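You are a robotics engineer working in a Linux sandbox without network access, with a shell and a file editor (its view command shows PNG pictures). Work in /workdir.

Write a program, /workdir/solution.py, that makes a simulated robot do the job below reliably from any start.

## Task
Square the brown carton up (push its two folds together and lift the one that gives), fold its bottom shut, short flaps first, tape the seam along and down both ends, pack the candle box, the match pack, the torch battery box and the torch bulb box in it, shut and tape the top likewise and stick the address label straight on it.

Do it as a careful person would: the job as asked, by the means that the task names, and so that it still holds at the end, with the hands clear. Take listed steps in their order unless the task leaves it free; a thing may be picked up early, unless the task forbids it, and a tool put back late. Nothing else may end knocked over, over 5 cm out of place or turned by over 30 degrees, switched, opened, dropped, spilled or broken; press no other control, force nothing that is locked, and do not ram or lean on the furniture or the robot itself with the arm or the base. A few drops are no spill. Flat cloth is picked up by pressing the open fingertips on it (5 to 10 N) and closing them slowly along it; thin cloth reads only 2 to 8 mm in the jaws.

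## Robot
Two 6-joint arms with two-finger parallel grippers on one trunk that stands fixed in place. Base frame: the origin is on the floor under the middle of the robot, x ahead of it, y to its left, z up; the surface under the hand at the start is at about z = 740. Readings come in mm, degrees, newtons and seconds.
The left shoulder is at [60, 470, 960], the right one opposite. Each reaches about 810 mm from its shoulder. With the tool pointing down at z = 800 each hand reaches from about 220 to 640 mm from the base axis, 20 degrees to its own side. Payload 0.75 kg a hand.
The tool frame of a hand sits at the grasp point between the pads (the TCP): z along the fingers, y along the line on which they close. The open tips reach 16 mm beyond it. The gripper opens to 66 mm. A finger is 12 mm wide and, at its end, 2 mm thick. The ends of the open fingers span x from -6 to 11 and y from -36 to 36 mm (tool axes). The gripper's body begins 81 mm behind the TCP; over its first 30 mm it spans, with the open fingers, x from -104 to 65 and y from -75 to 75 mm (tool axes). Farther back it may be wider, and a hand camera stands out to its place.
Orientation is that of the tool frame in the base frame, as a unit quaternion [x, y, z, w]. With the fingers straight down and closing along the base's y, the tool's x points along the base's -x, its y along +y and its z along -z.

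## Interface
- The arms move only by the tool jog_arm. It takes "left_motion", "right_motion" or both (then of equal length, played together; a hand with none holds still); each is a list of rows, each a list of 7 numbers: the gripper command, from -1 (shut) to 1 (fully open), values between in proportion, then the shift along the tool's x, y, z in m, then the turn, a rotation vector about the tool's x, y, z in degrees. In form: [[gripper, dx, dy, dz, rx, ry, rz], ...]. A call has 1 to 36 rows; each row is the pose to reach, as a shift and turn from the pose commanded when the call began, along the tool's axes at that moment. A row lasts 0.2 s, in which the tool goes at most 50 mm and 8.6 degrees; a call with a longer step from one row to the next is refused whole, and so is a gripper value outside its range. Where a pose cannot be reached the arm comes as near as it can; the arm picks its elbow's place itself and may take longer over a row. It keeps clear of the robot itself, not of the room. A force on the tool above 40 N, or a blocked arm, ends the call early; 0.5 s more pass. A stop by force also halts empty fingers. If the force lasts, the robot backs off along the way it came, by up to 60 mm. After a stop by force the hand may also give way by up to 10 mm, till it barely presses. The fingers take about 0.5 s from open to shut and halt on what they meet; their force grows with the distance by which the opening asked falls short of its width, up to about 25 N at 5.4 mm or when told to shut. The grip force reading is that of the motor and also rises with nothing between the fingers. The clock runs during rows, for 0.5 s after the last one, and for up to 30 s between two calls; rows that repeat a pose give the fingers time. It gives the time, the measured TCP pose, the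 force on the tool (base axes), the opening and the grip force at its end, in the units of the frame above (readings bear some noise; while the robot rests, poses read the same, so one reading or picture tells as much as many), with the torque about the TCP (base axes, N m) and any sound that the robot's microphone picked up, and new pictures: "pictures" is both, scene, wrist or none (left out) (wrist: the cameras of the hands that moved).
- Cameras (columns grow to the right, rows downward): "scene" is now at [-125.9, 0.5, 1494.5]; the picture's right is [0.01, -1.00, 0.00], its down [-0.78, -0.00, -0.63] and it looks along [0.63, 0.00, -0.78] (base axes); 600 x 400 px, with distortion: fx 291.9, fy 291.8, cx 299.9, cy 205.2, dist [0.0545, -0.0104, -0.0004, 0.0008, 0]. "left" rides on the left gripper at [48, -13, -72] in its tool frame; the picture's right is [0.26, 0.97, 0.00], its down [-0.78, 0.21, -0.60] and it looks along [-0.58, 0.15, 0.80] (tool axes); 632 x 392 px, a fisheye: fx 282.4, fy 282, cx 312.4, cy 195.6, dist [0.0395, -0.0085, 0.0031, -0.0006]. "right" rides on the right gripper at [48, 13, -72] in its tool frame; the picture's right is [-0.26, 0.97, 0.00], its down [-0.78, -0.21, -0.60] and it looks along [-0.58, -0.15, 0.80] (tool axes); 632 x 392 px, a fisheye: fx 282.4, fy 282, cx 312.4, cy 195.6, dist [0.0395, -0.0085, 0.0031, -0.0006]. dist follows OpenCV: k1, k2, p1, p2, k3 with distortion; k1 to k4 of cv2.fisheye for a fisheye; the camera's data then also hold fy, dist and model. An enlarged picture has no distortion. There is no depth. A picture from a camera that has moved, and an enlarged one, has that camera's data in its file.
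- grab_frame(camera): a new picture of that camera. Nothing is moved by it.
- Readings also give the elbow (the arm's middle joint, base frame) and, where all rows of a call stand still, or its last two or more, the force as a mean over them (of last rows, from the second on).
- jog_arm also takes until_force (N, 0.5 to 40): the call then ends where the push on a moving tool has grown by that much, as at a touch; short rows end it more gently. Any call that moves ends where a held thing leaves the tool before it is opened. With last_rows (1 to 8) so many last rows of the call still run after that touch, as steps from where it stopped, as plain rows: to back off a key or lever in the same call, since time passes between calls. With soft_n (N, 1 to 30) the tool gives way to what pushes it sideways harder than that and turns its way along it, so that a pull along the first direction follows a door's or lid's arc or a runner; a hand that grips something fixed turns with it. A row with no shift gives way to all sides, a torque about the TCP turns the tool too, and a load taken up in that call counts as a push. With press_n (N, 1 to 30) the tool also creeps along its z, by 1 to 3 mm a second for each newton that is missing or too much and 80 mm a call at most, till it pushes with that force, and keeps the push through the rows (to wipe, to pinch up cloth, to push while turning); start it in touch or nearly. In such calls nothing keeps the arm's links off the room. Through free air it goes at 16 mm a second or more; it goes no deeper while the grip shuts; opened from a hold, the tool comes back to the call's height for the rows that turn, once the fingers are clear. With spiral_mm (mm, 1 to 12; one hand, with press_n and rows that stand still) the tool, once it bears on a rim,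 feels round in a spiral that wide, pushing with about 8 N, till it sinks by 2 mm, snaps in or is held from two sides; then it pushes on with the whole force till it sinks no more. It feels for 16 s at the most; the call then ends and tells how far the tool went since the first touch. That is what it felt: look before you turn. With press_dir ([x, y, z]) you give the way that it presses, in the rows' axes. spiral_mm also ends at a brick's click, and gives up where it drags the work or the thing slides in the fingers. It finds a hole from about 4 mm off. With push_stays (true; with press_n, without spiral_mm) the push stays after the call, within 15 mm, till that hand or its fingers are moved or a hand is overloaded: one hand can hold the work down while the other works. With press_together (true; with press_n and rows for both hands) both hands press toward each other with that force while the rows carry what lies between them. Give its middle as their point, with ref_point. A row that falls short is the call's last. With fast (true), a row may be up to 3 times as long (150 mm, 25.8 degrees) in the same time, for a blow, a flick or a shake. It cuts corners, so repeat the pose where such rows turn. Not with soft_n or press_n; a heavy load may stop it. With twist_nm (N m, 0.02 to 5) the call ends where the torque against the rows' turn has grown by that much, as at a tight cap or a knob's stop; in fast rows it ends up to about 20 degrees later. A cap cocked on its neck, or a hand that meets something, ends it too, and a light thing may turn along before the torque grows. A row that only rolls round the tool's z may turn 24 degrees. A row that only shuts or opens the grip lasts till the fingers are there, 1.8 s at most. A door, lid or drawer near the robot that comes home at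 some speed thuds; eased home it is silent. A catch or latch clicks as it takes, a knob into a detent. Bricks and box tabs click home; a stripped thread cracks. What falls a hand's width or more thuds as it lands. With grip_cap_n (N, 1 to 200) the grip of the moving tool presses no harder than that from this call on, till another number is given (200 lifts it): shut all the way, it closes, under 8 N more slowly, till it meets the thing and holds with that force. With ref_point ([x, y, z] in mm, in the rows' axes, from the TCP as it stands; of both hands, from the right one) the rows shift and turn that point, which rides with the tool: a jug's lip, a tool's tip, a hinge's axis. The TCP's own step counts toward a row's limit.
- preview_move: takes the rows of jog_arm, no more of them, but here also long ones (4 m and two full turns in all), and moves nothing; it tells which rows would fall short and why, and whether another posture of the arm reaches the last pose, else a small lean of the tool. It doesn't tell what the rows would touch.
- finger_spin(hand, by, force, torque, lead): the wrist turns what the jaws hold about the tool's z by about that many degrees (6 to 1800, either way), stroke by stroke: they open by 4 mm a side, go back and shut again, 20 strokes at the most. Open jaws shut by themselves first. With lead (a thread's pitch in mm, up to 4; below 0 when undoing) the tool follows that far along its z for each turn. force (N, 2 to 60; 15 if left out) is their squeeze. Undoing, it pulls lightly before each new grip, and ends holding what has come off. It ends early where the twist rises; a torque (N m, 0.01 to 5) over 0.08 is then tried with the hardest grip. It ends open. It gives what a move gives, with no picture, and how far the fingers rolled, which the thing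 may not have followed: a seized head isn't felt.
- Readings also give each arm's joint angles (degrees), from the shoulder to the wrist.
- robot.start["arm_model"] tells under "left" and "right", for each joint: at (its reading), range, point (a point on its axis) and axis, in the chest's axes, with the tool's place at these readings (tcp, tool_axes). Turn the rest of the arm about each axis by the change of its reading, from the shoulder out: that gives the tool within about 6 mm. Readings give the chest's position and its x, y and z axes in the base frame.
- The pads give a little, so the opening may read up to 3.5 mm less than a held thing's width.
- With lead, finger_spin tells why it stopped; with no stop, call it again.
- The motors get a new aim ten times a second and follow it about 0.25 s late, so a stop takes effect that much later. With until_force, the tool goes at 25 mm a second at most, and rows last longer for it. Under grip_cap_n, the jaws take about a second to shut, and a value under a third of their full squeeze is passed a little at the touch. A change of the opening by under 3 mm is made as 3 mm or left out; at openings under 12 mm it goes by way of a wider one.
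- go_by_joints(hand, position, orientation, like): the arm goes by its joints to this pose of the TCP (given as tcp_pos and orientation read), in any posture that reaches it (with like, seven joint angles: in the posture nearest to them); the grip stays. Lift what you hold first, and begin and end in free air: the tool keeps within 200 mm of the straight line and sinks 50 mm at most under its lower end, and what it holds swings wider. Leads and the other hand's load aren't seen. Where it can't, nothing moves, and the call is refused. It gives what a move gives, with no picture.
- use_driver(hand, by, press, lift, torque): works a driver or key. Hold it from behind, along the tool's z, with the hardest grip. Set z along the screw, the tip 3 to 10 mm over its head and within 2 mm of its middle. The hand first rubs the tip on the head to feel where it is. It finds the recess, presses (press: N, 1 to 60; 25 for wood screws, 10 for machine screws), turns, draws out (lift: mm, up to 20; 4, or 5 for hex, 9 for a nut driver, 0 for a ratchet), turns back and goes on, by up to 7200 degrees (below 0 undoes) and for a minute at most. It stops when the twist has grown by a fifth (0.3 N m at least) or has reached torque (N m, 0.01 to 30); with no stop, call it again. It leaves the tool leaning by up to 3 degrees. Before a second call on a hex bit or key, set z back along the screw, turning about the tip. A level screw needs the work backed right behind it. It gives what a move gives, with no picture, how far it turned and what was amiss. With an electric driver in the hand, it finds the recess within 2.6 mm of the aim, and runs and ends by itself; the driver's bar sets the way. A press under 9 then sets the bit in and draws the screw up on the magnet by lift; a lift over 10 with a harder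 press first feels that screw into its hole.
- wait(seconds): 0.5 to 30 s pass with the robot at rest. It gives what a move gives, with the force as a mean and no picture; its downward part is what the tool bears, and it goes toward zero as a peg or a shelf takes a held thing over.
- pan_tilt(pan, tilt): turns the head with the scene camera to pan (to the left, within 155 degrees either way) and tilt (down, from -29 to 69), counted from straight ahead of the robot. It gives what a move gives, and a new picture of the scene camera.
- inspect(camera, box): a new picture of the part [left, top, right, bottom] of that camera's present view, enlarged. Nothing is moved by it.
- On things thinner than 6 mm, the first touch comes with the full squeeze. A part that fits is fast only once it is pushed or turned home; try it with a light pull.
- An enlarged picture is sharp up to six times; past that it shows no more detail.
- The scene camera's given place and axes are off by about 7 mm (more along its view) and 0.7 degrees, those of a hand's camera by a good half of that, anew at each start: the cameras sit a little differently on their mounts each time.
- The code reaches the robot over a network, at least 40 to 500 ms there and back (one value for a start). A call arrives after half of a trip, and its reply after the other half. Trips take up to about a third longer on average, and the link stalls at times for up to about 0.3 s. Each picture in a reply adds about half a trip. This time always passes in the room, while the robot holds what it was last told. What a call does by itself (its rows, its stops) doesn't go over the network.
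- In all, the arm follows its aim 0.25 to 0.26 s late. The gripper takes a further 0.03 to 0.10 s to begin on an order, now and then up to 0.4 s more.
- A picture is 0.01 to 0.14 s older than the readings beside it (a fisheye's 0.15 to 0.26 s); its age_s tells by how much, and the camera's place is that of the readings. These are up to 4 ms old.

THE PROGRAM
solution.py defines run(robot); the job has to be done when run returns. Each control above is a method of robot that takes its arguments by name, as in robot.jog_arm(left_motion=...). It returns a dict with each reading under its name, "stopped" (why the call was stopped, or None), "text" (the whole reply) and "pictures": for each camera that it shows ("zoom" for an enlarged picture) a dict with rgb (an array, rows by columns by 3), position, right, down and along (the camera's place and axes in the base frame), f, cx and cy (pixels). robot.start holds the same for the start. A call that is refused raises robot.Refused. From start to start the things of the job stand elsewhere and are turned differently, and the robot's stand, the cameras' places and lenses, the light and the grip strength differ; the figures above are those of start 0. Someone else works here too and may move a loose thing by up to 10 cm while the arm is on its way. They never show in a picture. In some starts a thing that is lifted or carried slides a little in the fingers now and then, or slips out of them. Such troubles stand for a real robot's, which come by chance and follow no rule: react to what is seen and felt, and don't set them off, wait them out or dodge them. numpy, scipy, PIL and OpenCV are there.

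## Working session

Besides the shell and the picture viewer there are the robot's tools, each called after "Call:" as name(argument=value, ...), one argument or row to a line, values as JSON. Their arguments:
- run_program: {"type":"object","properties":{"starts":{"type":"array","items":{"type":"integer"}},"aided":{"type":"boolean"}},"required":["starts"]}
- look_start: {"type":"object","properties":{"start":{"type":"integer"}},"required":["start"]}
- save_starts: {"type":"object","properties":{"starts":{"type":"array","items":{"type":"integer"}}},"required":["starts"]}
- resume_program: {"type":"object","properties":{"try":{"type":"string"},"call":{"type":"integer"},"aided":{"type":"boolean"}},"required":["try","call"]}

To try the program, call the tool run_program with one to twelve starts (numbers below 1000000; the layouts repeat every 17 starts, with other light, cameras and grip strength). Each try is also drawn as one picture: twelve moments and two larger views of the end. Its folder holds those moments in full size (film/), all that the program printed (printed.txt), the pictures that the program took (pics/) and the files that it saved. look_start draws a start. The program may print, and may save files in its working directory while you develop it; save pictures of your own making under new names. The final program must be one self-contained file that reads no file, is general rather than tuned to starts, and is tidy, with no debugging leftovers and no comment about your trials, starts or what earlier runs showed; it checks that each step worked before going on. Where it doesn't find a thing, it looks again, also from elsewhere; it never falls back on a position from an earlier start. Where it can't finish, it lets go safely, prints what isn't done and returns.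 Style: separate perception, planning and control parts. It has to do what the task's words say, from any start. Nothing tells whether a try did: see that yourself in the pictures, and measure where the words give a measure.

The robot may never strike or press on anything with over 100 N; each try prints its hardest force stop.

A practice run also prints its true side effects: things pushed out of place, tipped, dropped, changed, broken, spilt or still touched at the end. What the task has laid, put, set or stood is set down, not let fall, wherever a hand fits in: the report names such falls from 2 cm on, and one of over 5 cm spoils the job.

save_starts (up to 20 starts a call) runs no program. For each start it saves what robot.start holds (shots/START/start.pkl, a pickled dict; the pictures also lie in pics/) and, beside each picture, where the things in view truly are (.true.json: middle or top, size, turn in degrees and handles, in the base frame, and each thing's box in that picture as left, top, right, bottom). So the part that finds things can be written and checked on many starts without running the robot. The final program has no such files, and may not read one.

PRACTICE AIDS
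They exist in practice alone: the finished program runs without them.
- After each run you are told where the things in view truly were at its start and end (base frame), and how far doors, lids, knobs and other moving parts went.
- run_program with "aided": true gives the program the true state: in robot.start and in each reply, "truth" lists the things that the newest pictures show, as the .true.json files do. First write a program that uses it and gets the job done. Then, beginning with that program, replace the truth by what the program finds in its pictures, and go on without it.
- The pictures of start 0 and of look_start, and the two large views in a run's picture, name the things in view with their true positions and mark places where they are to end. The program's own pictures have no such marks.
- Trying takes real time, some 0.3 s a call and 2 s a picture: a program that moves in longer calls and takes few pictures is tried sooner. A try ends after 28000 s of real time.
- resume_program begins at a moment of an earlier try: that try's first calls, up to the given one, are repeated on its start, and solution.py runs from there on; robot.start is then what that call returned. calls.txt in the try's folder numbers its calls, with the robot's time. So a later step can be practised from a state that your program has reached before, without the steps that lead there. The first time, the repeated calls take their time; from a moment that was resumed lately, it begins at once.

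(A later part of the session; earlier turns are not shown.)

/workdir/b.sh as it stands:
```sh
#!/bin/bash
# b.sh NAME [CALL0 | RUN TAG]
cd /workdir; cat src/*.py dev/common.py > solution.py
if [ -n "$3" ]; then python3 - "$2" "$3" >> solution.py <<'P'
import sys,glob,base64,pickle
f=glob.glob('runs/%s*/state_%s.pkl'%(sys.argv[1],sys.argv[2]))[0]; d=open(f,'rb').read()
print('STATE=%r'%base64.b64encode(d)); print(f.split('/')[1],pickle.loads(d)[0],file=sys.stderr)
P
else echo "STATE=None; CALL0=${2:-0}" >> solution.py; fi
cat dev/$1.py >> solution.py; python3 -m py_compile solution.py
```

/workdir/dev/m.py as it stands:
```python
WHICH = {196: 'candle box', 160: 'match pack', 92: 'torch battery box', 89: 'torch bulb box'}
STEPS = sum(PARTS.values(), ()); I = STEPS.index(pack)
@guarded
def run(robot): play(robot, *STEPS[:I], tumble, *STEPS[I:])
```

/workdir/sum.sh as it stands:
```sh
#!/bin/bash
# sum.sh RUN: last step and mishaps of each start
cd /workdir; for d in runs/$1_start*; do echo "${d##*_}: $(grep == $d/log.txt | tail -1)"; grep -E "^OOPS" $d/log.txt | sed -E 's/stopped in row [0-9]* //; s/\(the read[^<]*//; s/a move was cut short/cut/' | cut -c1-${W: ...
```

```bash
cd /workdir && ls src keep && wc -l src/* && ./sum.sh 108 2>&1 | cut -c1-220 | head -80
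```

```text
keep:
src107
v107.py

src:
00_base.py
10_arm.py
20_control.py
30_things.py
32_fit.py
33_calibrate.py
34_models.py
35_eyes.py
38_plan.py
39_boxes.py
40_square.py
41_turn.py
42_flaps.py
45_tape.py
50_gun.py
55_label.py
60_run.py
    78 src/00_base.py
    95 src/10_arm.py
   303 src/20_control.py
    99 src/30_things.py
   181 src/32_fit.py
    58 src/33_calibrate.py
   184 src/34_models.py
   102 src/35_eyes.py
   191 src/38_plan.py
   225 src/39_boxes.py
   122 src/40_square.py
   123 src/41_turn.py
   285 src/42_flaps.py
   112 src/45_tape.py
   151 src/50_gun.py
   116 src/55_label.py
    53 src/60_run.py
  2478 total
start44: == check_label @907
start45: == surveyed @57
OOPS #290 the work place could not be cleared < clear_work_place:1472 < attempt:2446
OOPS #539 the work place could not be cleared < clear_work_place:1472 < attempt:2446
OOPS #790 the work place could not be cleared < clear_work_place:1472 < attempt:2446
start46: == check_label @1102
OOPS #465 the tape gun did not get to its place < slide_gun:2229 < lay_gun:2253 < shut_and_tape:2308 < attempt:2446
start47: == clear_work_place @135
OOPS #304 the carton could not be squared up < square_up:1638 < attempt:2446
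OOPS #485 the carton could not be squared up < square_up:1638 < attempt:2446
OOPS #652 the carton could not be squared up < square_up:1638 < attempt:2446
start50: == check_label @990
start52: == flare @507
OOPS #516 cut: out of reach < go:381 < tumble:2622 < attempt:2446
OOPS #529 cut: out of reach < go:381 < tumble:2622 < attempt:2446
OOPS #543 cut: out of reach < go:381 < tumble:2622 < attempt:2446
start53: == check_label @920
OOPS #481 cut: out of reach < go:381 < tumble:2622 < attempt:2446
start58: == fold_short_flaps2 @663
OOPS #468 cut: out of reach < go:381 < tumble:2622 < attempt:2446
OOPS #694 cut: (right hand): force at 41 N < go:381 < track:418 < push_flaps:1873 < close_long_flaps:1995
OOPS #728 cut: (right hand): force at 42 N < go:381 < track:418 < push_flaps:1873 < close_long_flaps:1995
OOPS #765 cut: (right hand): force at 40 N < go:381 < track:418 < push_flaps:1873 < close_long_flaps:1995
start59: == check_label @947
OOPS #496 cut: out of reach < go:381 < tumble:2622 < attempt:2446
OOPS #510 cut: out of reach < go:381 < tumble:2622 < attempt:2446
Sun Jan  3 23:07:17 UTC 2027
```

```bash
cd /workdir && cat src/00_base.py src/38_plan.py
```

```text
"""Squares a flat carton up, tapes its bottom, packs four boxes, tapes its top and labels it.

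Lengths are in mm and angles in degrees, in the robot's base frame.
Parts: geometry, arm model, control, perception, planning, the steps of the job.
"""
from contextlib import contextmanager, suppress
from itertools import product

import cv2
import numpy as np
from scipy.optimize import least_squares
from scipy.spatial.transform import Rotation


class Failed(Exception):
    """A step did not work."""


# ------------------------------------------------------------------ geometry

def vec(*values):
    return np.array(values, float)


X, Y, Z = np.eye(3)
TIP = vec(2.5, 0, 16)       # between the fingertips, in the tool's axes
HAND_CAMERA, HAND_CAMERA_AXIS = vec(48, 13, -72), vec(-.58, -.15, .8)       # of the right hand


def unit(v):
    return np.asarray(v, float) / np.linalg.norm(v)


def rot(axis, angle):
    return cv2.Rodrigues(unit(axis) * np.radians(angle))[0]


def rotvec(R):
    return Rotation.from_matrix(R).as_rotvec(degrees=True)


def sin(angle):
    return np.sin(np.radians(angle))


def cos(angle):
    return np.cos(np.radians(angle))


def wrap(angle, period=360):
    return (angle + period / 2) % period - period / 2


def heading(azimuth):
    return vec(cos(azimuth), sin(azimuth), 0)


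def azimuth(v):
    return np.degrees(np.arctan2(v[1], v[0]))


def tilt(towards, lean, roll=0):
    """Tool axes: fingers down, then leaning to point towards an azimuth; at roll 0 the jaws are level."""
    return rot(Z, towards) @ rot(Y, -lean) @ np.diag([-1., 1, -1]) @ rot(Z, roll)


def by_tip(point, R, offset=TIP):
    """Tool pose that puts the fingertips (or another point of the tool) at a point."""
    return point - R @ offset, R


def shifted(pose, shift):
    return (pose[0] + shift,) + tuple(pose[1:])


def turned(pose, pivot, R):
    return pivot + R @ (pose[0] - pivot), R @ pose[1]


# ------------------------------------------------------------------ planning

FINGERS = [(x, y * (35 + (16 - z) / 4), z) for x in (-8, 12) for y in (-1, 1) for z in (16, -4, -30, -55)]
PALM = [*product((-22, 22), (-75, -38, 0, 38, 75), (-81, -111)), *product((-104, -65), (-24, 24), (-81, -135)),
        *product((40, 65), (-30, 30), (-62, -111)), *product((-35, 35), (-35, 35), (-150, -200))]
OPEN_HAND, SHUT_HAND = np.array(FINGERS + PALM, float), np.array(PALM + [(0, -40, -50), (0, 40, -50)], float)


def freedom(side, pose):
    """Degrees or millimetres that a pose leaves to the arm's limits."""
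    return min(margin(postures(side, pose)[0]) - 6, ARM_REACH - stretch(side, pose), stretch(side, pose) - 215)


def clearance(side, pose, blocks, hand=OPEN_HAND):
    """How far the hand and the forearm stay from these blocks and from the robot's base plate."""
    wrist = pose[0] - HAND * pose[1][:, 2]
    q = postures(side, pose)[0] * MIRROR[side]
    forearm = rot(Z, q[0]) @ rot(Y, q[1] + q[2]) @ Z
    points = np.vstack([pose[0] + hand @ pose[1].T,
                        [wrist - k * forearm - 28 * Z for k in range(0, 301, 40)]])
    return min(block.distance(points) for block in [BASE_PLATE, *blocks])


class Grasp:
    """A way to take a box from above by its long sides. The hand leans along the box towards one end;
    for more reach it may be turned or canted against the box, which the closing jaws then set straight."""

    def __init__(self, side, end, lean, roll=0, turn=0, cant=0):
        self.side, self.end, self.lean, self.roll, self.turn, self.cant = side, end, lean, roll, turn, cant

    def holding(self, box, turn=0, cant=0):
        R = tilt(box.frame.yaw + 90 * self.end + turn, self.lean) @ rot(X, cant) @ rot(Z, self.roll)
        return by_tip(box.frame.at(0, 0, box.size[2] - 22), R, (2.5, 0, 14))

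    def taking(self, box):
        return self.holding(box, self.turn, self.cant)

    def cost(self):
        return abs(self.lean - 12) / 2 + abs(self.turn) + 2 * abs(self.cant) + self.roll / 30

    def fits(self, box):
        return box.size[0] / cos(self.turn) + 14 * sin(abs(self.turn)) + 20 * sin(abs(self.cant)) < 59

    def is_free(self, pose, blocks, room):
        return (all(freedom(self.side, shifted(pose, Z * up)) > 0 for up in (0, 70))
                and clearance(self.side, pose, blocks) > room)


def grasps(side):
    choices = product((1, -1), (12, 0, 22, 32, 42), (0, 180), (0, -11, 11, -22, 22, -32, 32), (0, -12, 12))
    return sorted((Grasp(side, *choice) for choice in choices), key=Grasp.cost)


def plan_transfer(side, box, places, blocks):
    """The plainest grasp that takes a box to one of these places, and that place; or None."""
    for room in (10, 3):
        for grasp in grasps(side):
            if grasp.fits(box) and grasp.is_free(grasp.taking(box), blocks, room):
                for place in places:
                    if grasp.is_free(grasp.holding(Block(place, box.size)), blocks, room):
                        return grasp, place
    return None


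def room_at_fold(blank, gun):
    """How far the open right fingers stay from the gun when they stand at the flat carton's right fold."""
    fingers = np.array([blank.at(s, t) for s in (280, 320, 362) for t in (-14, 14)])
    roll = np.linalg.norm(fingers - gun.at(38, 8.5), axis=1).min() - 54
    return min(roll, Block(Frame(gun.at(0, -35), gun.yaw), (310, 58, 50)).distance(fingers))


def can_be_taken(box, blocks):
    return any(grasp.fits(box) and grasp.is_free(grasp.taking(box), blocks, 12)
               for side in SHOULDER for grasp in grasps(side) if grasp.cost() < 30)


def dragging(side, lean, box, shift):
    """The pose in which the shut fingertips rest on a box to slide it, a little behind its middle."""
    top = box.frame.at(0, 0, box.size[2]) - 8 * unit(shift)
    return by_tip(top, tilt(azimuth(top - SHOULDER[side]), lean))


# Across the middle of the carton, clear of the short flaps' sweep and staggered so that no finger comes
# between two boxes: s, t, the hand's lean.
PACKING = {'torch bulb box': (-32, 37, 15), 'candle box': (26, -15, 6),
           'match pack': (8, -35, 2), 'torch battery box': (-3, 39, 15)}
LOWER_LAYER = 'torch bulb box', 'candle box'
FLOOR = 7       # the top of the bottom flaps


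class Site:
    """Where on the table the work is done, and what stands about."""

    def __init__(self, table, feeder):
        self.table, self.feeder, self.boxes, self.carton = table, feeder, {}, None
        edge = next((x for x in range(200, 340) if self.on_table([(x, -300), (x, 80)], 0)), None)
        if edge is None:
            raise Failed('the table is out of reach')
        # Both hands reach the standing carton here, and the gun can pass over it.
        self.work = Frame((max(355, edge + 95), -190), -43)
        self.edge = edge
        # Here the left hand leaves a box for the right one, pointing to the right shoulder.
        yaw = -np.degrees(np.arcsin((max(268, edge + 28) - SHOULDER['right'][0]) / 585))
        line = Frame(SHOULDER['right'], yaw)
        self.relay = {name: Frame(line.at(0, 578 + 170 * sin(lean)), yaw) for name, (*_, lean) in PACKING.items()}
        self.relay_zone = Block(Frame(line.at(0, 598), yaw), (110, 138, 200))
        self.zones = [self.relay_zone, Block(Frame((self.work.centre[0] + 10, -190), 0), (420, 380, 200))]

    def on_table(self, points, margin):
        return all(cv2.pointPolygonTest(self.table, (float(p[0]), float(p[1])), True) > margin for p in points)

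    def blank_place(self, blank, gun):
        """The nearest place at which both hands reach the folds of the flat carton and stay clear of the gun."""
        def cost(place):
            way = np.linalg.norm(place.centre - blank.centre) + 3 * abs(place.yaw - blank.yaw)
            return way + 3 * max(0, place.centre[1] + 205) + 10 * max(0, 28 - room_at_fold(place, gun))

        xs = np.linspace(max(340, self.edge + 65), max(365, self.edge + 75), 3)
        return min((Frame((x, y), yaw) for x, y, yaw in product(xs, range(-228, -155, 12), range(-92, -79, 3))), key=cost)

    def blocks(self, *but):
        boxes = [box for name, box in self.boxes.items() if name not in but]
        return [self.feeder, *boxes, *(self.carton_blocks() if self.carton else [])]

    def carton_blocks(self):
        frame = self.carton or self.work
        return [Block(frame, (240, 170, UPRIGHT + FLAP)), Block(frame, (234, 280, 165))]

    def at_relay(self):
        return [name for name, box in self.boxes.items() if box.frame.is_near(self.relay[name], 15, 181)]

    def relay_places(self, name, turns):
        return [Frame(self.relay[name].centre, self.relay[name].yaw + turn + half) for turn in turns for half in (0, 180)]

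    def parking_places(self, name):
        """Free places for a box on the left, the farthest left first, with the box about in line with the left arm."""
        box, blocks, places = self.boxes[name], self.blocks(name), []
        for grid, room in (20, 27), (10, 14):
            for y, x, turn in product(range(380, 59, -grid), range(260, 561, grid), (0, -30, 30, 60, 90)):
                place = Block(Frame((x, y), azimuth(vec(x, y, 0) - SHOULDER['left']) + 90 + turn), box.size)
                if (self.on_table(place.corners(), 12) and all(place.gap(zone) > 9 for zone in self.zones)
                        and all(place.gap(block) > room for block in blocks)):
                    places += [place.frame, Frame((x, y), place.frame.yaw + 180)]
                    if len(places) > 24:
                        break
            if places:
                break
        return places

    def plan_relay(self, name):
        return plan_transfer('left', self.boxes[name], self.relay_places(name, (0, -10, 10)),
                             self.blocks(name, *self.at_relay()) + self.carton_blocks())

    def plan_packing(self, name):
        box, options = self.boxes[name], [Grasp('right', end, PACKING[name][2]) for end in (1, -1)]
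        return next((grasp for grasp in options if grasp.is_free(grasp.taking(box), self.blocks(name), 0)), None)

    def in_the_way(self):
        """The boxes that lie in a zone or that the standing carton would shut in; one may wait at the relay."""
        waiting = self.at_relay()
        names = [name for name, box in self.boxes.items()
                 if name not in waiting and any(box.gap(zone) < 0 for zone in self.zones)]
        names = names or [name for name in self.boxes if not self.plan_relay(name)]
        return names + [name for name in waiting if names or name not in LOWER_LAYER]

    def plan_clearing(self, name):
        """Takes a box to the left, or with the right hand to where the left one gets it."""
        box, blocks = self.boxes[name], self.blocks(name)
        plans = [(plan_transfer('left', box, self.parking_places(name), blocks), 0)]
        if not self.at_relay() and all(self.relay_zone.gap(block) > 0 for block in blocks):
            plans.append((plan_transfer('right', box, self.relay_places(name, (0, -20, 20, -45, 45, 90)), blocks), 20))
        plans = [(plan[0].cost() + detour, index, plan) for index, (plan, detour) in enumerate(plans) if plan]
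        return min(plans)[2] if plans else None

    def plan_drag(self, name):
        """Slides a box that no hand can take to where one can, lengthwise so that it does not tip.
        Returns the side and lean of the hand that does it and the shift, or None."""
        box, blocks = self.boxes[name], self.blocks(name)
        for length, turn in product((45, 70, 100, 140), (90, -90, 70, -70, 110, -110, 55, -55, 125, -125)):
            shift = heading(box.frame.yaw + turn) * length
            way = [Block(Frame(box.frame.centre + shift * k, box.frame.yaw), box.size) for k in np.linspace(0, 1, 7)]
            if (way[-1].frame.centre[0] > max(560, box.frame.centre[0]) or not self.on_table(way[-1].corners(), 10)
                    or any(step.gap(block) < min(10, box.gap(block)) for step, block in product(way, blocks))
                    or not can_be_taken(way[-1], blocks)):
                continue
            for lean, side in product((22, 35, 48), SHOULDER):
                if all(freedom(side, shifted(pose, Z * 30)) > 0 and clearance(side, pose, blocks, SHUT_HAND) > 5
                       for pose in (dragging(side, lean, step, shift) for step in way)):
                    return side, lean, shift
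        return None
```

```bash
cd /workdir && cat src/39_boxes.py src/40_square.py src/60_run.py
```

```text
# ------------------------------------------------------------ the job's steps

class Job:
    """The robot, and where the things were last seen."""

    def __init__(self, control):
        self.control = control
        control.park(control.right, control.left)
        self.eyes = Eyes(control)
        self.eyes.calibrate()
        self.gun, self.label = self.see(GunModel()), self.see(LabelModel())
        self.site = Site(self.eyes.table_top(), Block(Frame(self.label.at(0, 14), self.label.yaw), (122, 146, 76))); log('gun', ii(self.gun.centre), self.gun.yaw)
        for name in BOXES:
            self.see_box(name)
        self.carton, self.opening = None, 2.        # how far the walls of the lying carton stand up
        self.height, self.flaps = None, None        # of the standing carton: its upper creases and flaps
        self.length, self.taped = TUBE, False       # from end to end, and whether tape holds the upper long flaps
        self.lower_layer, self.labelled = 0, False  # how high the packed boxes reach that others are laid on
        self.travel_height, self.hold, self.gun_aside = 900, GunHold(), np.zeros(3)

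    def see(self, model, expected=None, busy=()):
        values = self.eyes.find(model, expected and (*expected.centre[:2], expected.yaw), busy)
        return Frame(values, values[2])

    def see_box(self, name):
        """Finds a box, also if it has tipped onto its side."""
        known = self.site.boxes.get(name)
        as_before = known.size if known else BOXES[name]
        for size in as_before, as_before[::-1]:
            with suppress(Failed):
                self.site.boxes[name] = Block(self.see(BoxModel(name, size, self.gun), known and known.frame), size)
                return self.site.boxes[name]
        raise Failed(f'the {name} was not found')

    def see_lying(self, model):
        values = self.eyes.find(model, self.carton and (*self.carton.centre[:2], self.carton.yaw, self.opening, 0))
        self.carton, self.opening = Frame(values, values[2]), values[3]
        return self.carton

    def see_standing(self, held=False, **flaps):
        """Looks at the standing carton; flaps names those that have been bent since, with their angles."""
        carton = self.carton
        self.flaps.update(flaps)
        locked = self.height < BOTTOM_UP - 20 or self.flaps['right'] > 15       # a folded flap keeps it square
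        model = StandingModel(self.height, [1 if locked else 5] + [10 if angle < 70 else 1 for angle in self.flaps.values()])
        model.most_stray += .2 * self.labelled
        skew = np.clip(carton.skew, -2, 2) if locked else carton.skew
        busy = (self.control.left, self.control.right) if held else ()
        values = self.eyes.find(model, (*carton.centre[:2], carton.yaw, skew, *self.flaps.values(), 0), busy)
        self.carton, self.flaps = Frame(values, *values[2:4]), dict(zip(WALLS, values[4:8]))
        return self.carton

    def see_hold(self):
        """Looks how the gun sits in the right hand."""
        model = HeldGunModel(self.control.right.pose)
        view = self.eyes.look(model.shape(self.hold.values), 50)
        values = measure(view, model, [vec(*self.hold.values) + (0, 0, lean) for lean in (0, -8, 8)])
        if values is None:
            raise Failed('the gun does not sit well in the hand')
        self.hold = GunHold(*values)

    def see_held_label(self, expected):
        """Looks how the label hangs from the left jaws, which should hold it at this frame's middle; None if it does not."""
        model = HeldLabelModel(self.control.left.point()[2] - TABLE)
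        values = vec(*expected.centre[:2], expected.yaw, 27)
        values = measure(self.eyes.look(model.shape(values), 45), model, [values + (0, 0, turn, 0) for turn in (0, -12, 12)])
        return None if values is None else Frame(values, values[2])

    def bare_share(self, side=None):
        """How much of the tape's way over the top, or down the wall of a side, is bare. A hand looks at the right wall."""
        top, carton = self.height + 2, self.carton
        ends = [carton.at(s, 0, top) for s in (108, -108)]
        if side:
            ends = [carton.at(WALLS[side][0] * HALF_LONG, 0, top - depth) for depth in (10, 42)]
        view = self.eyes.look_by_hand(self.control.right) if side == 'right' else self.eyes.look(ends, 40)
        bare, in_sight = tape_gaps(view, *ends, carton.e2); log('gaps', side, bare, in_sight); shot(view, ends)
        return bare


def holds(arm, box):
    return box.size[0] - 6 < arm.width < box.size[0] + 4


def take_box(job, name, grasp):
    """Picks a box up unless it has been moved while the hand was on its way; returns whether it is held."""
    control, arm, before = job.control, getattr(job.control, grasp.side), job.site.boxes[name]
    control.park(control.other(arm))
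    control.travel(arm, shifted(grasp.taking(before), Z * 70), job.travel_height, 1)
    box = job.see_box(name)
    if not box.frame.is_near(before.frame, 10, 8):
        return False
    control.travel(arm, shifted(grasp.taking(box), Z * 70), job.travel_height, 1)
    control.reach({arm: [shifted(grasp.taking(box), Z * 35)]}, within=1.5, speed=15)
    if not control.move({arm: [grasp.taking(box)]}, speed=8, free=False) and arm.error()[2] < 6:
        control.move({arm: [(*grasp.taking(box), -1), drawn_in(arm.side, grasp.holding(box))]},
                     speed=4, turn=3, free=False, pause=6, grip_cap_n=BOX_GRIP)
        arms('took ' + name, arm)
        if holds(arm, box):
            return True
        if holds(arm, Block(box.frame, box.size[::-1])):        # it lies on its side
            job.site.boxes[name] = Block(box.frame, box.size[::-1])
    control.grip(arm, 1)
    control.lift_off(arm, Z * 70)
    control.park(arm)
    job.see_box(name)
    return False


def lower(control, arm, pose, height):
    """Takes a hand down from a height to a pose; returns whether nothing was in its way."""
    if not control.approach({arm: [shifted(pose, Z * min(60, height - pose[0][2]))]}, within=1.5, speed=15):
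        return False
    control.move({arm: [shifted(pose, Z * 15)]}, speed=10, free=False)
    control.move({arm: [pose]}, speed=5, free=False, pause=1); arms('set', arm)
    return arm.pose[0][2] < pose[0][2] + 14


def carry(job, arm, box, pose, height, else_back=True):
    """Brings the held box over a pose at this height and sets it down there; returns whether it arrived."""
    control, start = job.control, arm.goal
    cut = control.move({arm: arm.way_over(pose, height)}, speed=22)
    arrived = not cut and holds(arm, box) and lower(control, arm, pose, height) and holds(arm, box)
    if else_back and not arrived and holds(arm, box):
        carry(job, arm, box, start, height, False)
        return False
    control.grip(arm, min(1, (box.size[0] + 7) / 33 - 1))
    control.move({arm: [shifted(arm.goal, Z * 45)]}, speed=10, free=False)
    return arrived


def transfer(job, name, grasp, place):
    """Tries to move a box to another place on the table."""
    site, arm = job.site, getattr(job.control, grasp.side)
    if not take_box(job, name, grasp):
        return
    box, there = site.boxes[name], Block(place, site.boxes[name].size)
    way = [Block(box.frame.towards(place, k), (box.size[1], box.size[1], 1)) for k in np.linspace(0, 1, 9)]
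    height = 95 if any(site.feeder.gap(step) < 0 for step in way) else 55
    pose = shifted(grasp.holding(there), Z * 1)
    site.boxes[name] = there
    if not carry(job, arm, box, pose, pose[0][2] + height):
        job.control.park(arm)
        job.see_box(name)


def drag_box(job, name):
    """Slides a box under the fingertips to where a hand may take it."""
    control, (side, lean, shift) = job.control, job.site.plan_drag(name)
    arm, box = getattr(control, side), job.site.boxes[name]
    control.park(control.other(arm))
    control.travel(arm, shifted(dragging(side, lean, box, shift), Z * 30), job.travel_height, -1)
    if job.see_box(name).frame.is_near(box.frame, 10, 20) and not control.is_parked(arm):
        control.reach({arm: [shifted(dragging(side, lean, box, shift), Z * 10)]})
        control.press(arm, 9)
        control.shift(arm, shift, speed=8, free=False)
        control.lift_off(arm, Z * 80)
        job.site.boxes[name] = Block(Frame(box.frame.centre + shift, box.frame.yaw), box.size)
        job.see_box(name)


def move_aside(job, names):
    """Moves one of these boxes, if one can be moved."""
    site = job.site
    for name in names:
        if site.plan_clearing(name):
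            return transfer(job, name, *site.plan_clearing(name))
    for name in names:
        if name not in site.at_relay() and site.plan_drag(name):
            return drag_box(job, name)
    raise Failed(f'the {names[0]} cannot be moved out of the way')


def clear_work_place(job):
    """Moves the boxes that lie where the carton will be handled."""
    for _ in range(14):
        names = job.site.in_the_way()
        if not names:
            return job.control.park(job.control.right, job.control.left)
        move_aside(job, sorted(names, key=lambda name: -job.site.boxes[name].frame.centre[1]))
    raise Failed('the work place could not be cleared')


def put_in(job, name, grasp):
    """Tries to lower a box into the carton with the right hand; returns whether it is in."""
    control, arm, (s, t, _) = job.control, job.control.right, PACKING[name]
    if not take_box(job, name, grasp):
        return False
    carton, box = job.see_standing(held=True), job.site.boxes[name]
    place = Frame(carton.at(s, t), carton.yaw + 90 - 90 * grasp.end)
    support = FLOOR + (0 if name in LOWER_LAYER else job.lower_layer)
    pose = shifted(grasp.holding(Block(place, box.size)), Z * (support + 3))
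    arrived = carry(job, arm, box, pose, TABLE + UPRIGHT + FLAP + 50)
    over_place = np.linalg.norm((arm.pose[0] - pose[0])[:2]) < 30
    control.park(arm, height=990); peek(carton.at(0, 0, 60), 45); log(name, ii(carton.local(vec(*RB.truth[name]['centre']))), RB.truth[name]['yaw'] - carton.yaw, RB.truth[name]['tilt']) if name in RB.truth else 0
    try:
        return arrived or Block(carton, (2 * HALF_LONG, 2 * HALF_WIDE, UPRIGHT)).gap(job.see_box(name)) < -15
    except Failed:
        if over_place:      # it left the fingers between the walls, which hide it
            return True
        raise


def pack_box(job, name):
    """The left hand brings a box within reach of the right one, which packs it."""
    site = job.site
    for _ in range(10):
        site.carton = job.carton
        if site.plan_packing(name):
            if put_in(job, name, site.plan_packing(name)):
                height = site.boxes.pop(name).size[2]
                if name in LOWER_LAYER:
                    job.lower_layer = max(job.lower_layer, height)
                return
        elif site.plan_relay(name):
            transfer(job, name, *site.plan_relay(name))
        else:
            move_aside(job, [name])
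    raise Failed(f'the {name} did not get into the carton')


def pack(job):
    for name in sorted(PACKING, key=lambda name: (name not in LOWER_LAYER, name not in job.site.at_relay())):
        if name in job.site.boxes:
            pack_box(job, name)


LOWER_TIP = vec(3.5, -33, 16)       # of the open hand that is rolled by a quarter turn


def drag_blank(job):
    """Slides the flat carton under the right fingertips, one end at a time, to where both hands can work on it."""
    control, arm, flat = job.control, job.control.right, LyingModel(play=(.5, .5))

    def over(s):
        point = job.carton.at(s, 0, 40)
        return by_tip(point, tilt(azimuth(point - SHOULDER['right']), 15))

    for _ in range(9):
        blank = job.see_lying(flat)
        target = job.site.blank_place(blank, job.gun)
        if blank.is_near(target, 14, 6) and room_at_fold(blank, job.gun) > min(8, room_at_fold(target, job.gun) - 10):
            return
        end = max((-60, 215), key=lambda s: abs((target.at(s, 0) - blank.at(s, 0)) @ blank.e2))
        shift = target.at(end, 0) - blank.at(end, 0)
        control.travel(arm, over(end), job.travel_height, -1)
        if not job.see_lying(flat).is_near(blank, 12, 5):
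            continue
        control.travel(arm, over(end), job.travel_height)
        control.shift(arm, Z * -20)
        control.press(arm, 8)
        control.shift(arm, shift + 4 * unit(shift), speed=8, free=False); arms('dragged %d %s' % (end, ii(shift)), arm)
        control.lift_off(arm, Z * 110)
        job.carton = blank.towards(target, .6)
    raise Failed('the flat carton could not be slid into place')


def rising_fold(carton, opening, radius=160):
    """The fold that rises as the lying carton opens."""
    return carton.at(115 + radius * cos(opening), 0, 3.5 + radius * sin(opening))


def lifting(carton, point, lean=25):
    return by_tip(point, tilt(carton.yaw + 180, lean, 90), LOWER_TIP)


def squeeze_folds(job):
    """Pushes the right fold towards the left one, which the left fingers stop, and lifts it until it gives.
    The thin edges of the fingertips meet both folds at half their height, where they give most easily."""
    control, left, right = job.control, job.control.left, job.control.right

    def stop(height):
        return by_tip(job.carton.at(-124, 0, height), tilt(job.carton.yaw, 38, -90))

    blank = job.carton
    control.travel(right, lifting(blank, blank.at(288, 0, 45)), job.travel_height, 1)
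    control.travel(left, stop(45), job.travel_height, -1)
    if not job.see_lying(LyingModel(play=(.5, .5))).is_near(blank, 15, 6):
        return False
    blank = job.carton
    control.reach({left: [stop(8)], right: [lifting(blank, blank.at(286, 0, 9))]}, speed=12, within=1.5)
    control.press(left, 5); log('down', left.point(), right.point(LOWER_TIP))
    control.shift(right, blank.e1 * -28, speed=5, free=False); arms('push', left, right); log(blank.local(right.point(LOWER_TIP)))
    for step in [blank.e1 * -14 + Z * 28] + [blank.e1 * -7 + Z * 2] * 6:
        if control.shift(right, step, speed=4, free=False):
            break
        arms('more', left, right); log(blank.local(right.point(LOWER_TIP)))
        values = job.eyes.check(LyingModel(play=(10, 5)), (*blank.centre[:2], blank.yaw, 8, 2))
        if values is not None and values[3] > 8:
            job.carton = Frame(values, values[2])
            return True
    return False


def overbend(job):
    """Takes the fold that gave up and over, so far beyond upright that the walls spring back to square."""
    control, left, right, carton = job.control, job.control.left, job.control.right, job.carton

    def reached():
        s, _, z = carton.local(right.point(LOWER_TIP)) - carton.local(rising_fold(carton, 0, 0))
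        return np.degrees(np.arctan2(z, s))

    def press_on(opening, force):
        """Moves on along the arc while pressing on the wall, which keeps the carton from sliding."""
        start = reached()
        inward = rising_fold(carton, 0, 0) - rising_fold(carton, (start + opening) / 2)
        right.goal = right.pose
        control.shift(right, rising_fold(carton, opening) - rising_fold(carton, start), speed=4, free=False, pause=3,
                      press_n=force, press_dir=[float(x) for x in right.order[1].T @ unit(inward)])
        arms('arc %d' % reached(), left, right); peek(carton.at(30, 0, 70), 66)

    control.go({right: [lifting(carton, rising_fold(carton, opening, radius), lean)
                        for opening, radius, lean in ((25, 145, 28), (45, 150, 32), (60, 153, 35), (75, 156, 35))]},
               speed=8, free=False); arms('arc %d' % reached(), left, right); peek(carton.at(30, 0, 70), 66)
    press_on(90, 12)
    control.grip(right, right.grip, 4, press_n=14, press_dir=(right.order[1].T @ -Z).tolist(), push_stays=True)
    control.lift_off(left, Z * 30 - carton.e1 * 20)
    control.go({left: [shifted(left.pose, Z * 170 - carton.e1 * 150)]})
    press_on(108, 12)
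    start, start_pose = rising_fold(carton, reached()), right.pose

    def onward(*places):
        return [shifted(start_pose, rising_fold(carton, *place) - start) for place in places]

    control.move({right: onward((120, 158), (130, 158), (136, 158))}, speed=6, free=False); arms('arc %d' % reached(), right); peek(carton.at(30, 0, 70), 66)
    for place in (125, 158), (112, 158), (100, 159), (88, 163), (85, 240):      # with halts, so that the wall keeps up
        control.go({right: onward(place)}, speed=8, free=False); arms('back', right); peek(carton.at(30, 0, 100), 66)
    control.settle(right)
    job.opening = 85


def square_up(job):
    control = job.control
    job.see_lying(LyingModel())
    make_room_for_blank(job)
    for _ in range(4):
        drag_blank(job)
        if squeeze_folds(job):
            overbend(job)
        else:
            control.lift_off(control.right, job.carton.e1 * 30)
            control.lift_off(control.left, Z * 40)
        control.park(control.right, control.left)
        job.see_lying(LyingModel())
        if job.opening > 70:
            return
    raise Failed('the carton could not be squared up')


# ------------------------------------------------------------- the whole job

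def retreat(control):
    """Both hands let go and get out of the way."""
    for arm in (control.left, control.right):
        if control.is_parked(arm):
            continue
        control.grip(arm, min(1, (arm.width + 20) / 33 - 1))
        control.move({arm: [arm.moved(Z * 60 - arm.pose[1][:, 2] * 30)]}, speed=12)
        control.move({arm: arm.way_over(PARKED[arm.side], 1060)}, speed=35, turn=8)
        if not control.is_parked(arm):
            control.unwind(arm, PARKED[arm.side])


def attempt(job, step, tries=3, withdraw=True):
    """Does a step; after a mishap the hands withdraw and it goes on from how the carton is then found."""
    for left_over in reversed(range(tries)):
        try:
            return step(job)
        except (Failed, job.control.robot.Refused) as trouble:
            oops()
            if not left_over:
                raise
            print(f'Trying the step {step.__name__} again because {trouble}.')
        if withdraw:
            retreat(job.control)
        if withdraw and job.height:
            job.see_standing(**{side: min(job.flaps[side], SPRUNG_BACK) for side in ('near', 'far') if not job.taped})


PARTS = {'squaring the carton up': (clear_work_place, square_up, stand_up),
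         'shutting and taping its bottom': (lock_tube, fold_short_flaps, shut_and_tape),
         'packing the boxes': (lay_over, stand_up, flare, pack),
         'shutting and taping its top': (fold_short_flaps, shut_and_tape),
         'sticking the label on': (stick_label, smooth_label, check_label)}


def run(robot):
    control, to_do = Control(robot), list(PARTS)
    try:
        job = Job(control)
        for part, steps in PARTS.items():
            for step in steps:
                attempt(job, step)
            to_do.remove(part)
        print('The carton is packed, taped and labelled.')
    except (Failed, robot.Refused) as trouble:
        print(f'Stopped because {trouble}. Not done: {"; ".join(to_do)}.')
    finally:
        with suppress(Failed, robot.Refused):
            retreat(control)
```

```bash
cd /workdir && cat g.sh s.sh all.sh sum.sh; ./g.sh 108_start45 0 330 170 | head -90
```

```text
#!/bin/bash
# g.sh RUN_START FROM TO [W]: part of a log between two marks
cd /workdir; awk "/== $2 /{f=1} f{print} /== $3 /{if(f)exit}" runs/$1/log.txt | sed -E 's/(gun \([^)]*\) y[-0-9]* t0|[bflr]bf=9[01]|[br]w=[0-9]+|[a-z]+=0\b);? ?//g; s/np.float64//g; s/[]['"'"']//g; s/carton /c/g; s/  +/ /g' | cut -c1-${4:-170}
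#!/bin/bash
# s.sh "step,step" [RUN TAG]
cd /workdir; printf '@guarded\ndef run(robot): play(robot, %s)\n' "$1" > dev/m.py; ./b.sh m $2 $3
#!/bin/bash
cd /workdir; ./s.sh "*sum(PARTS.values(), ())"
#!/bin/bash
# sum.sh RUN: last step and mishaps of each start
cd /workdir; for d in runs/$1_start*; do echo "${d##*_}: $(grep == $d/log.txt | tail -1)"; grep -E "^OOPS" $d/log.txt | sed -E 's/stopped in row [0-9]* //; s/\(the read[^<]*//; s/a move was cut short/cut/' | cut -c1-${W:-170}; grep ^FAIL $d/log.txt | grep -v "Failed(" | cut -c1-220; done; date
```

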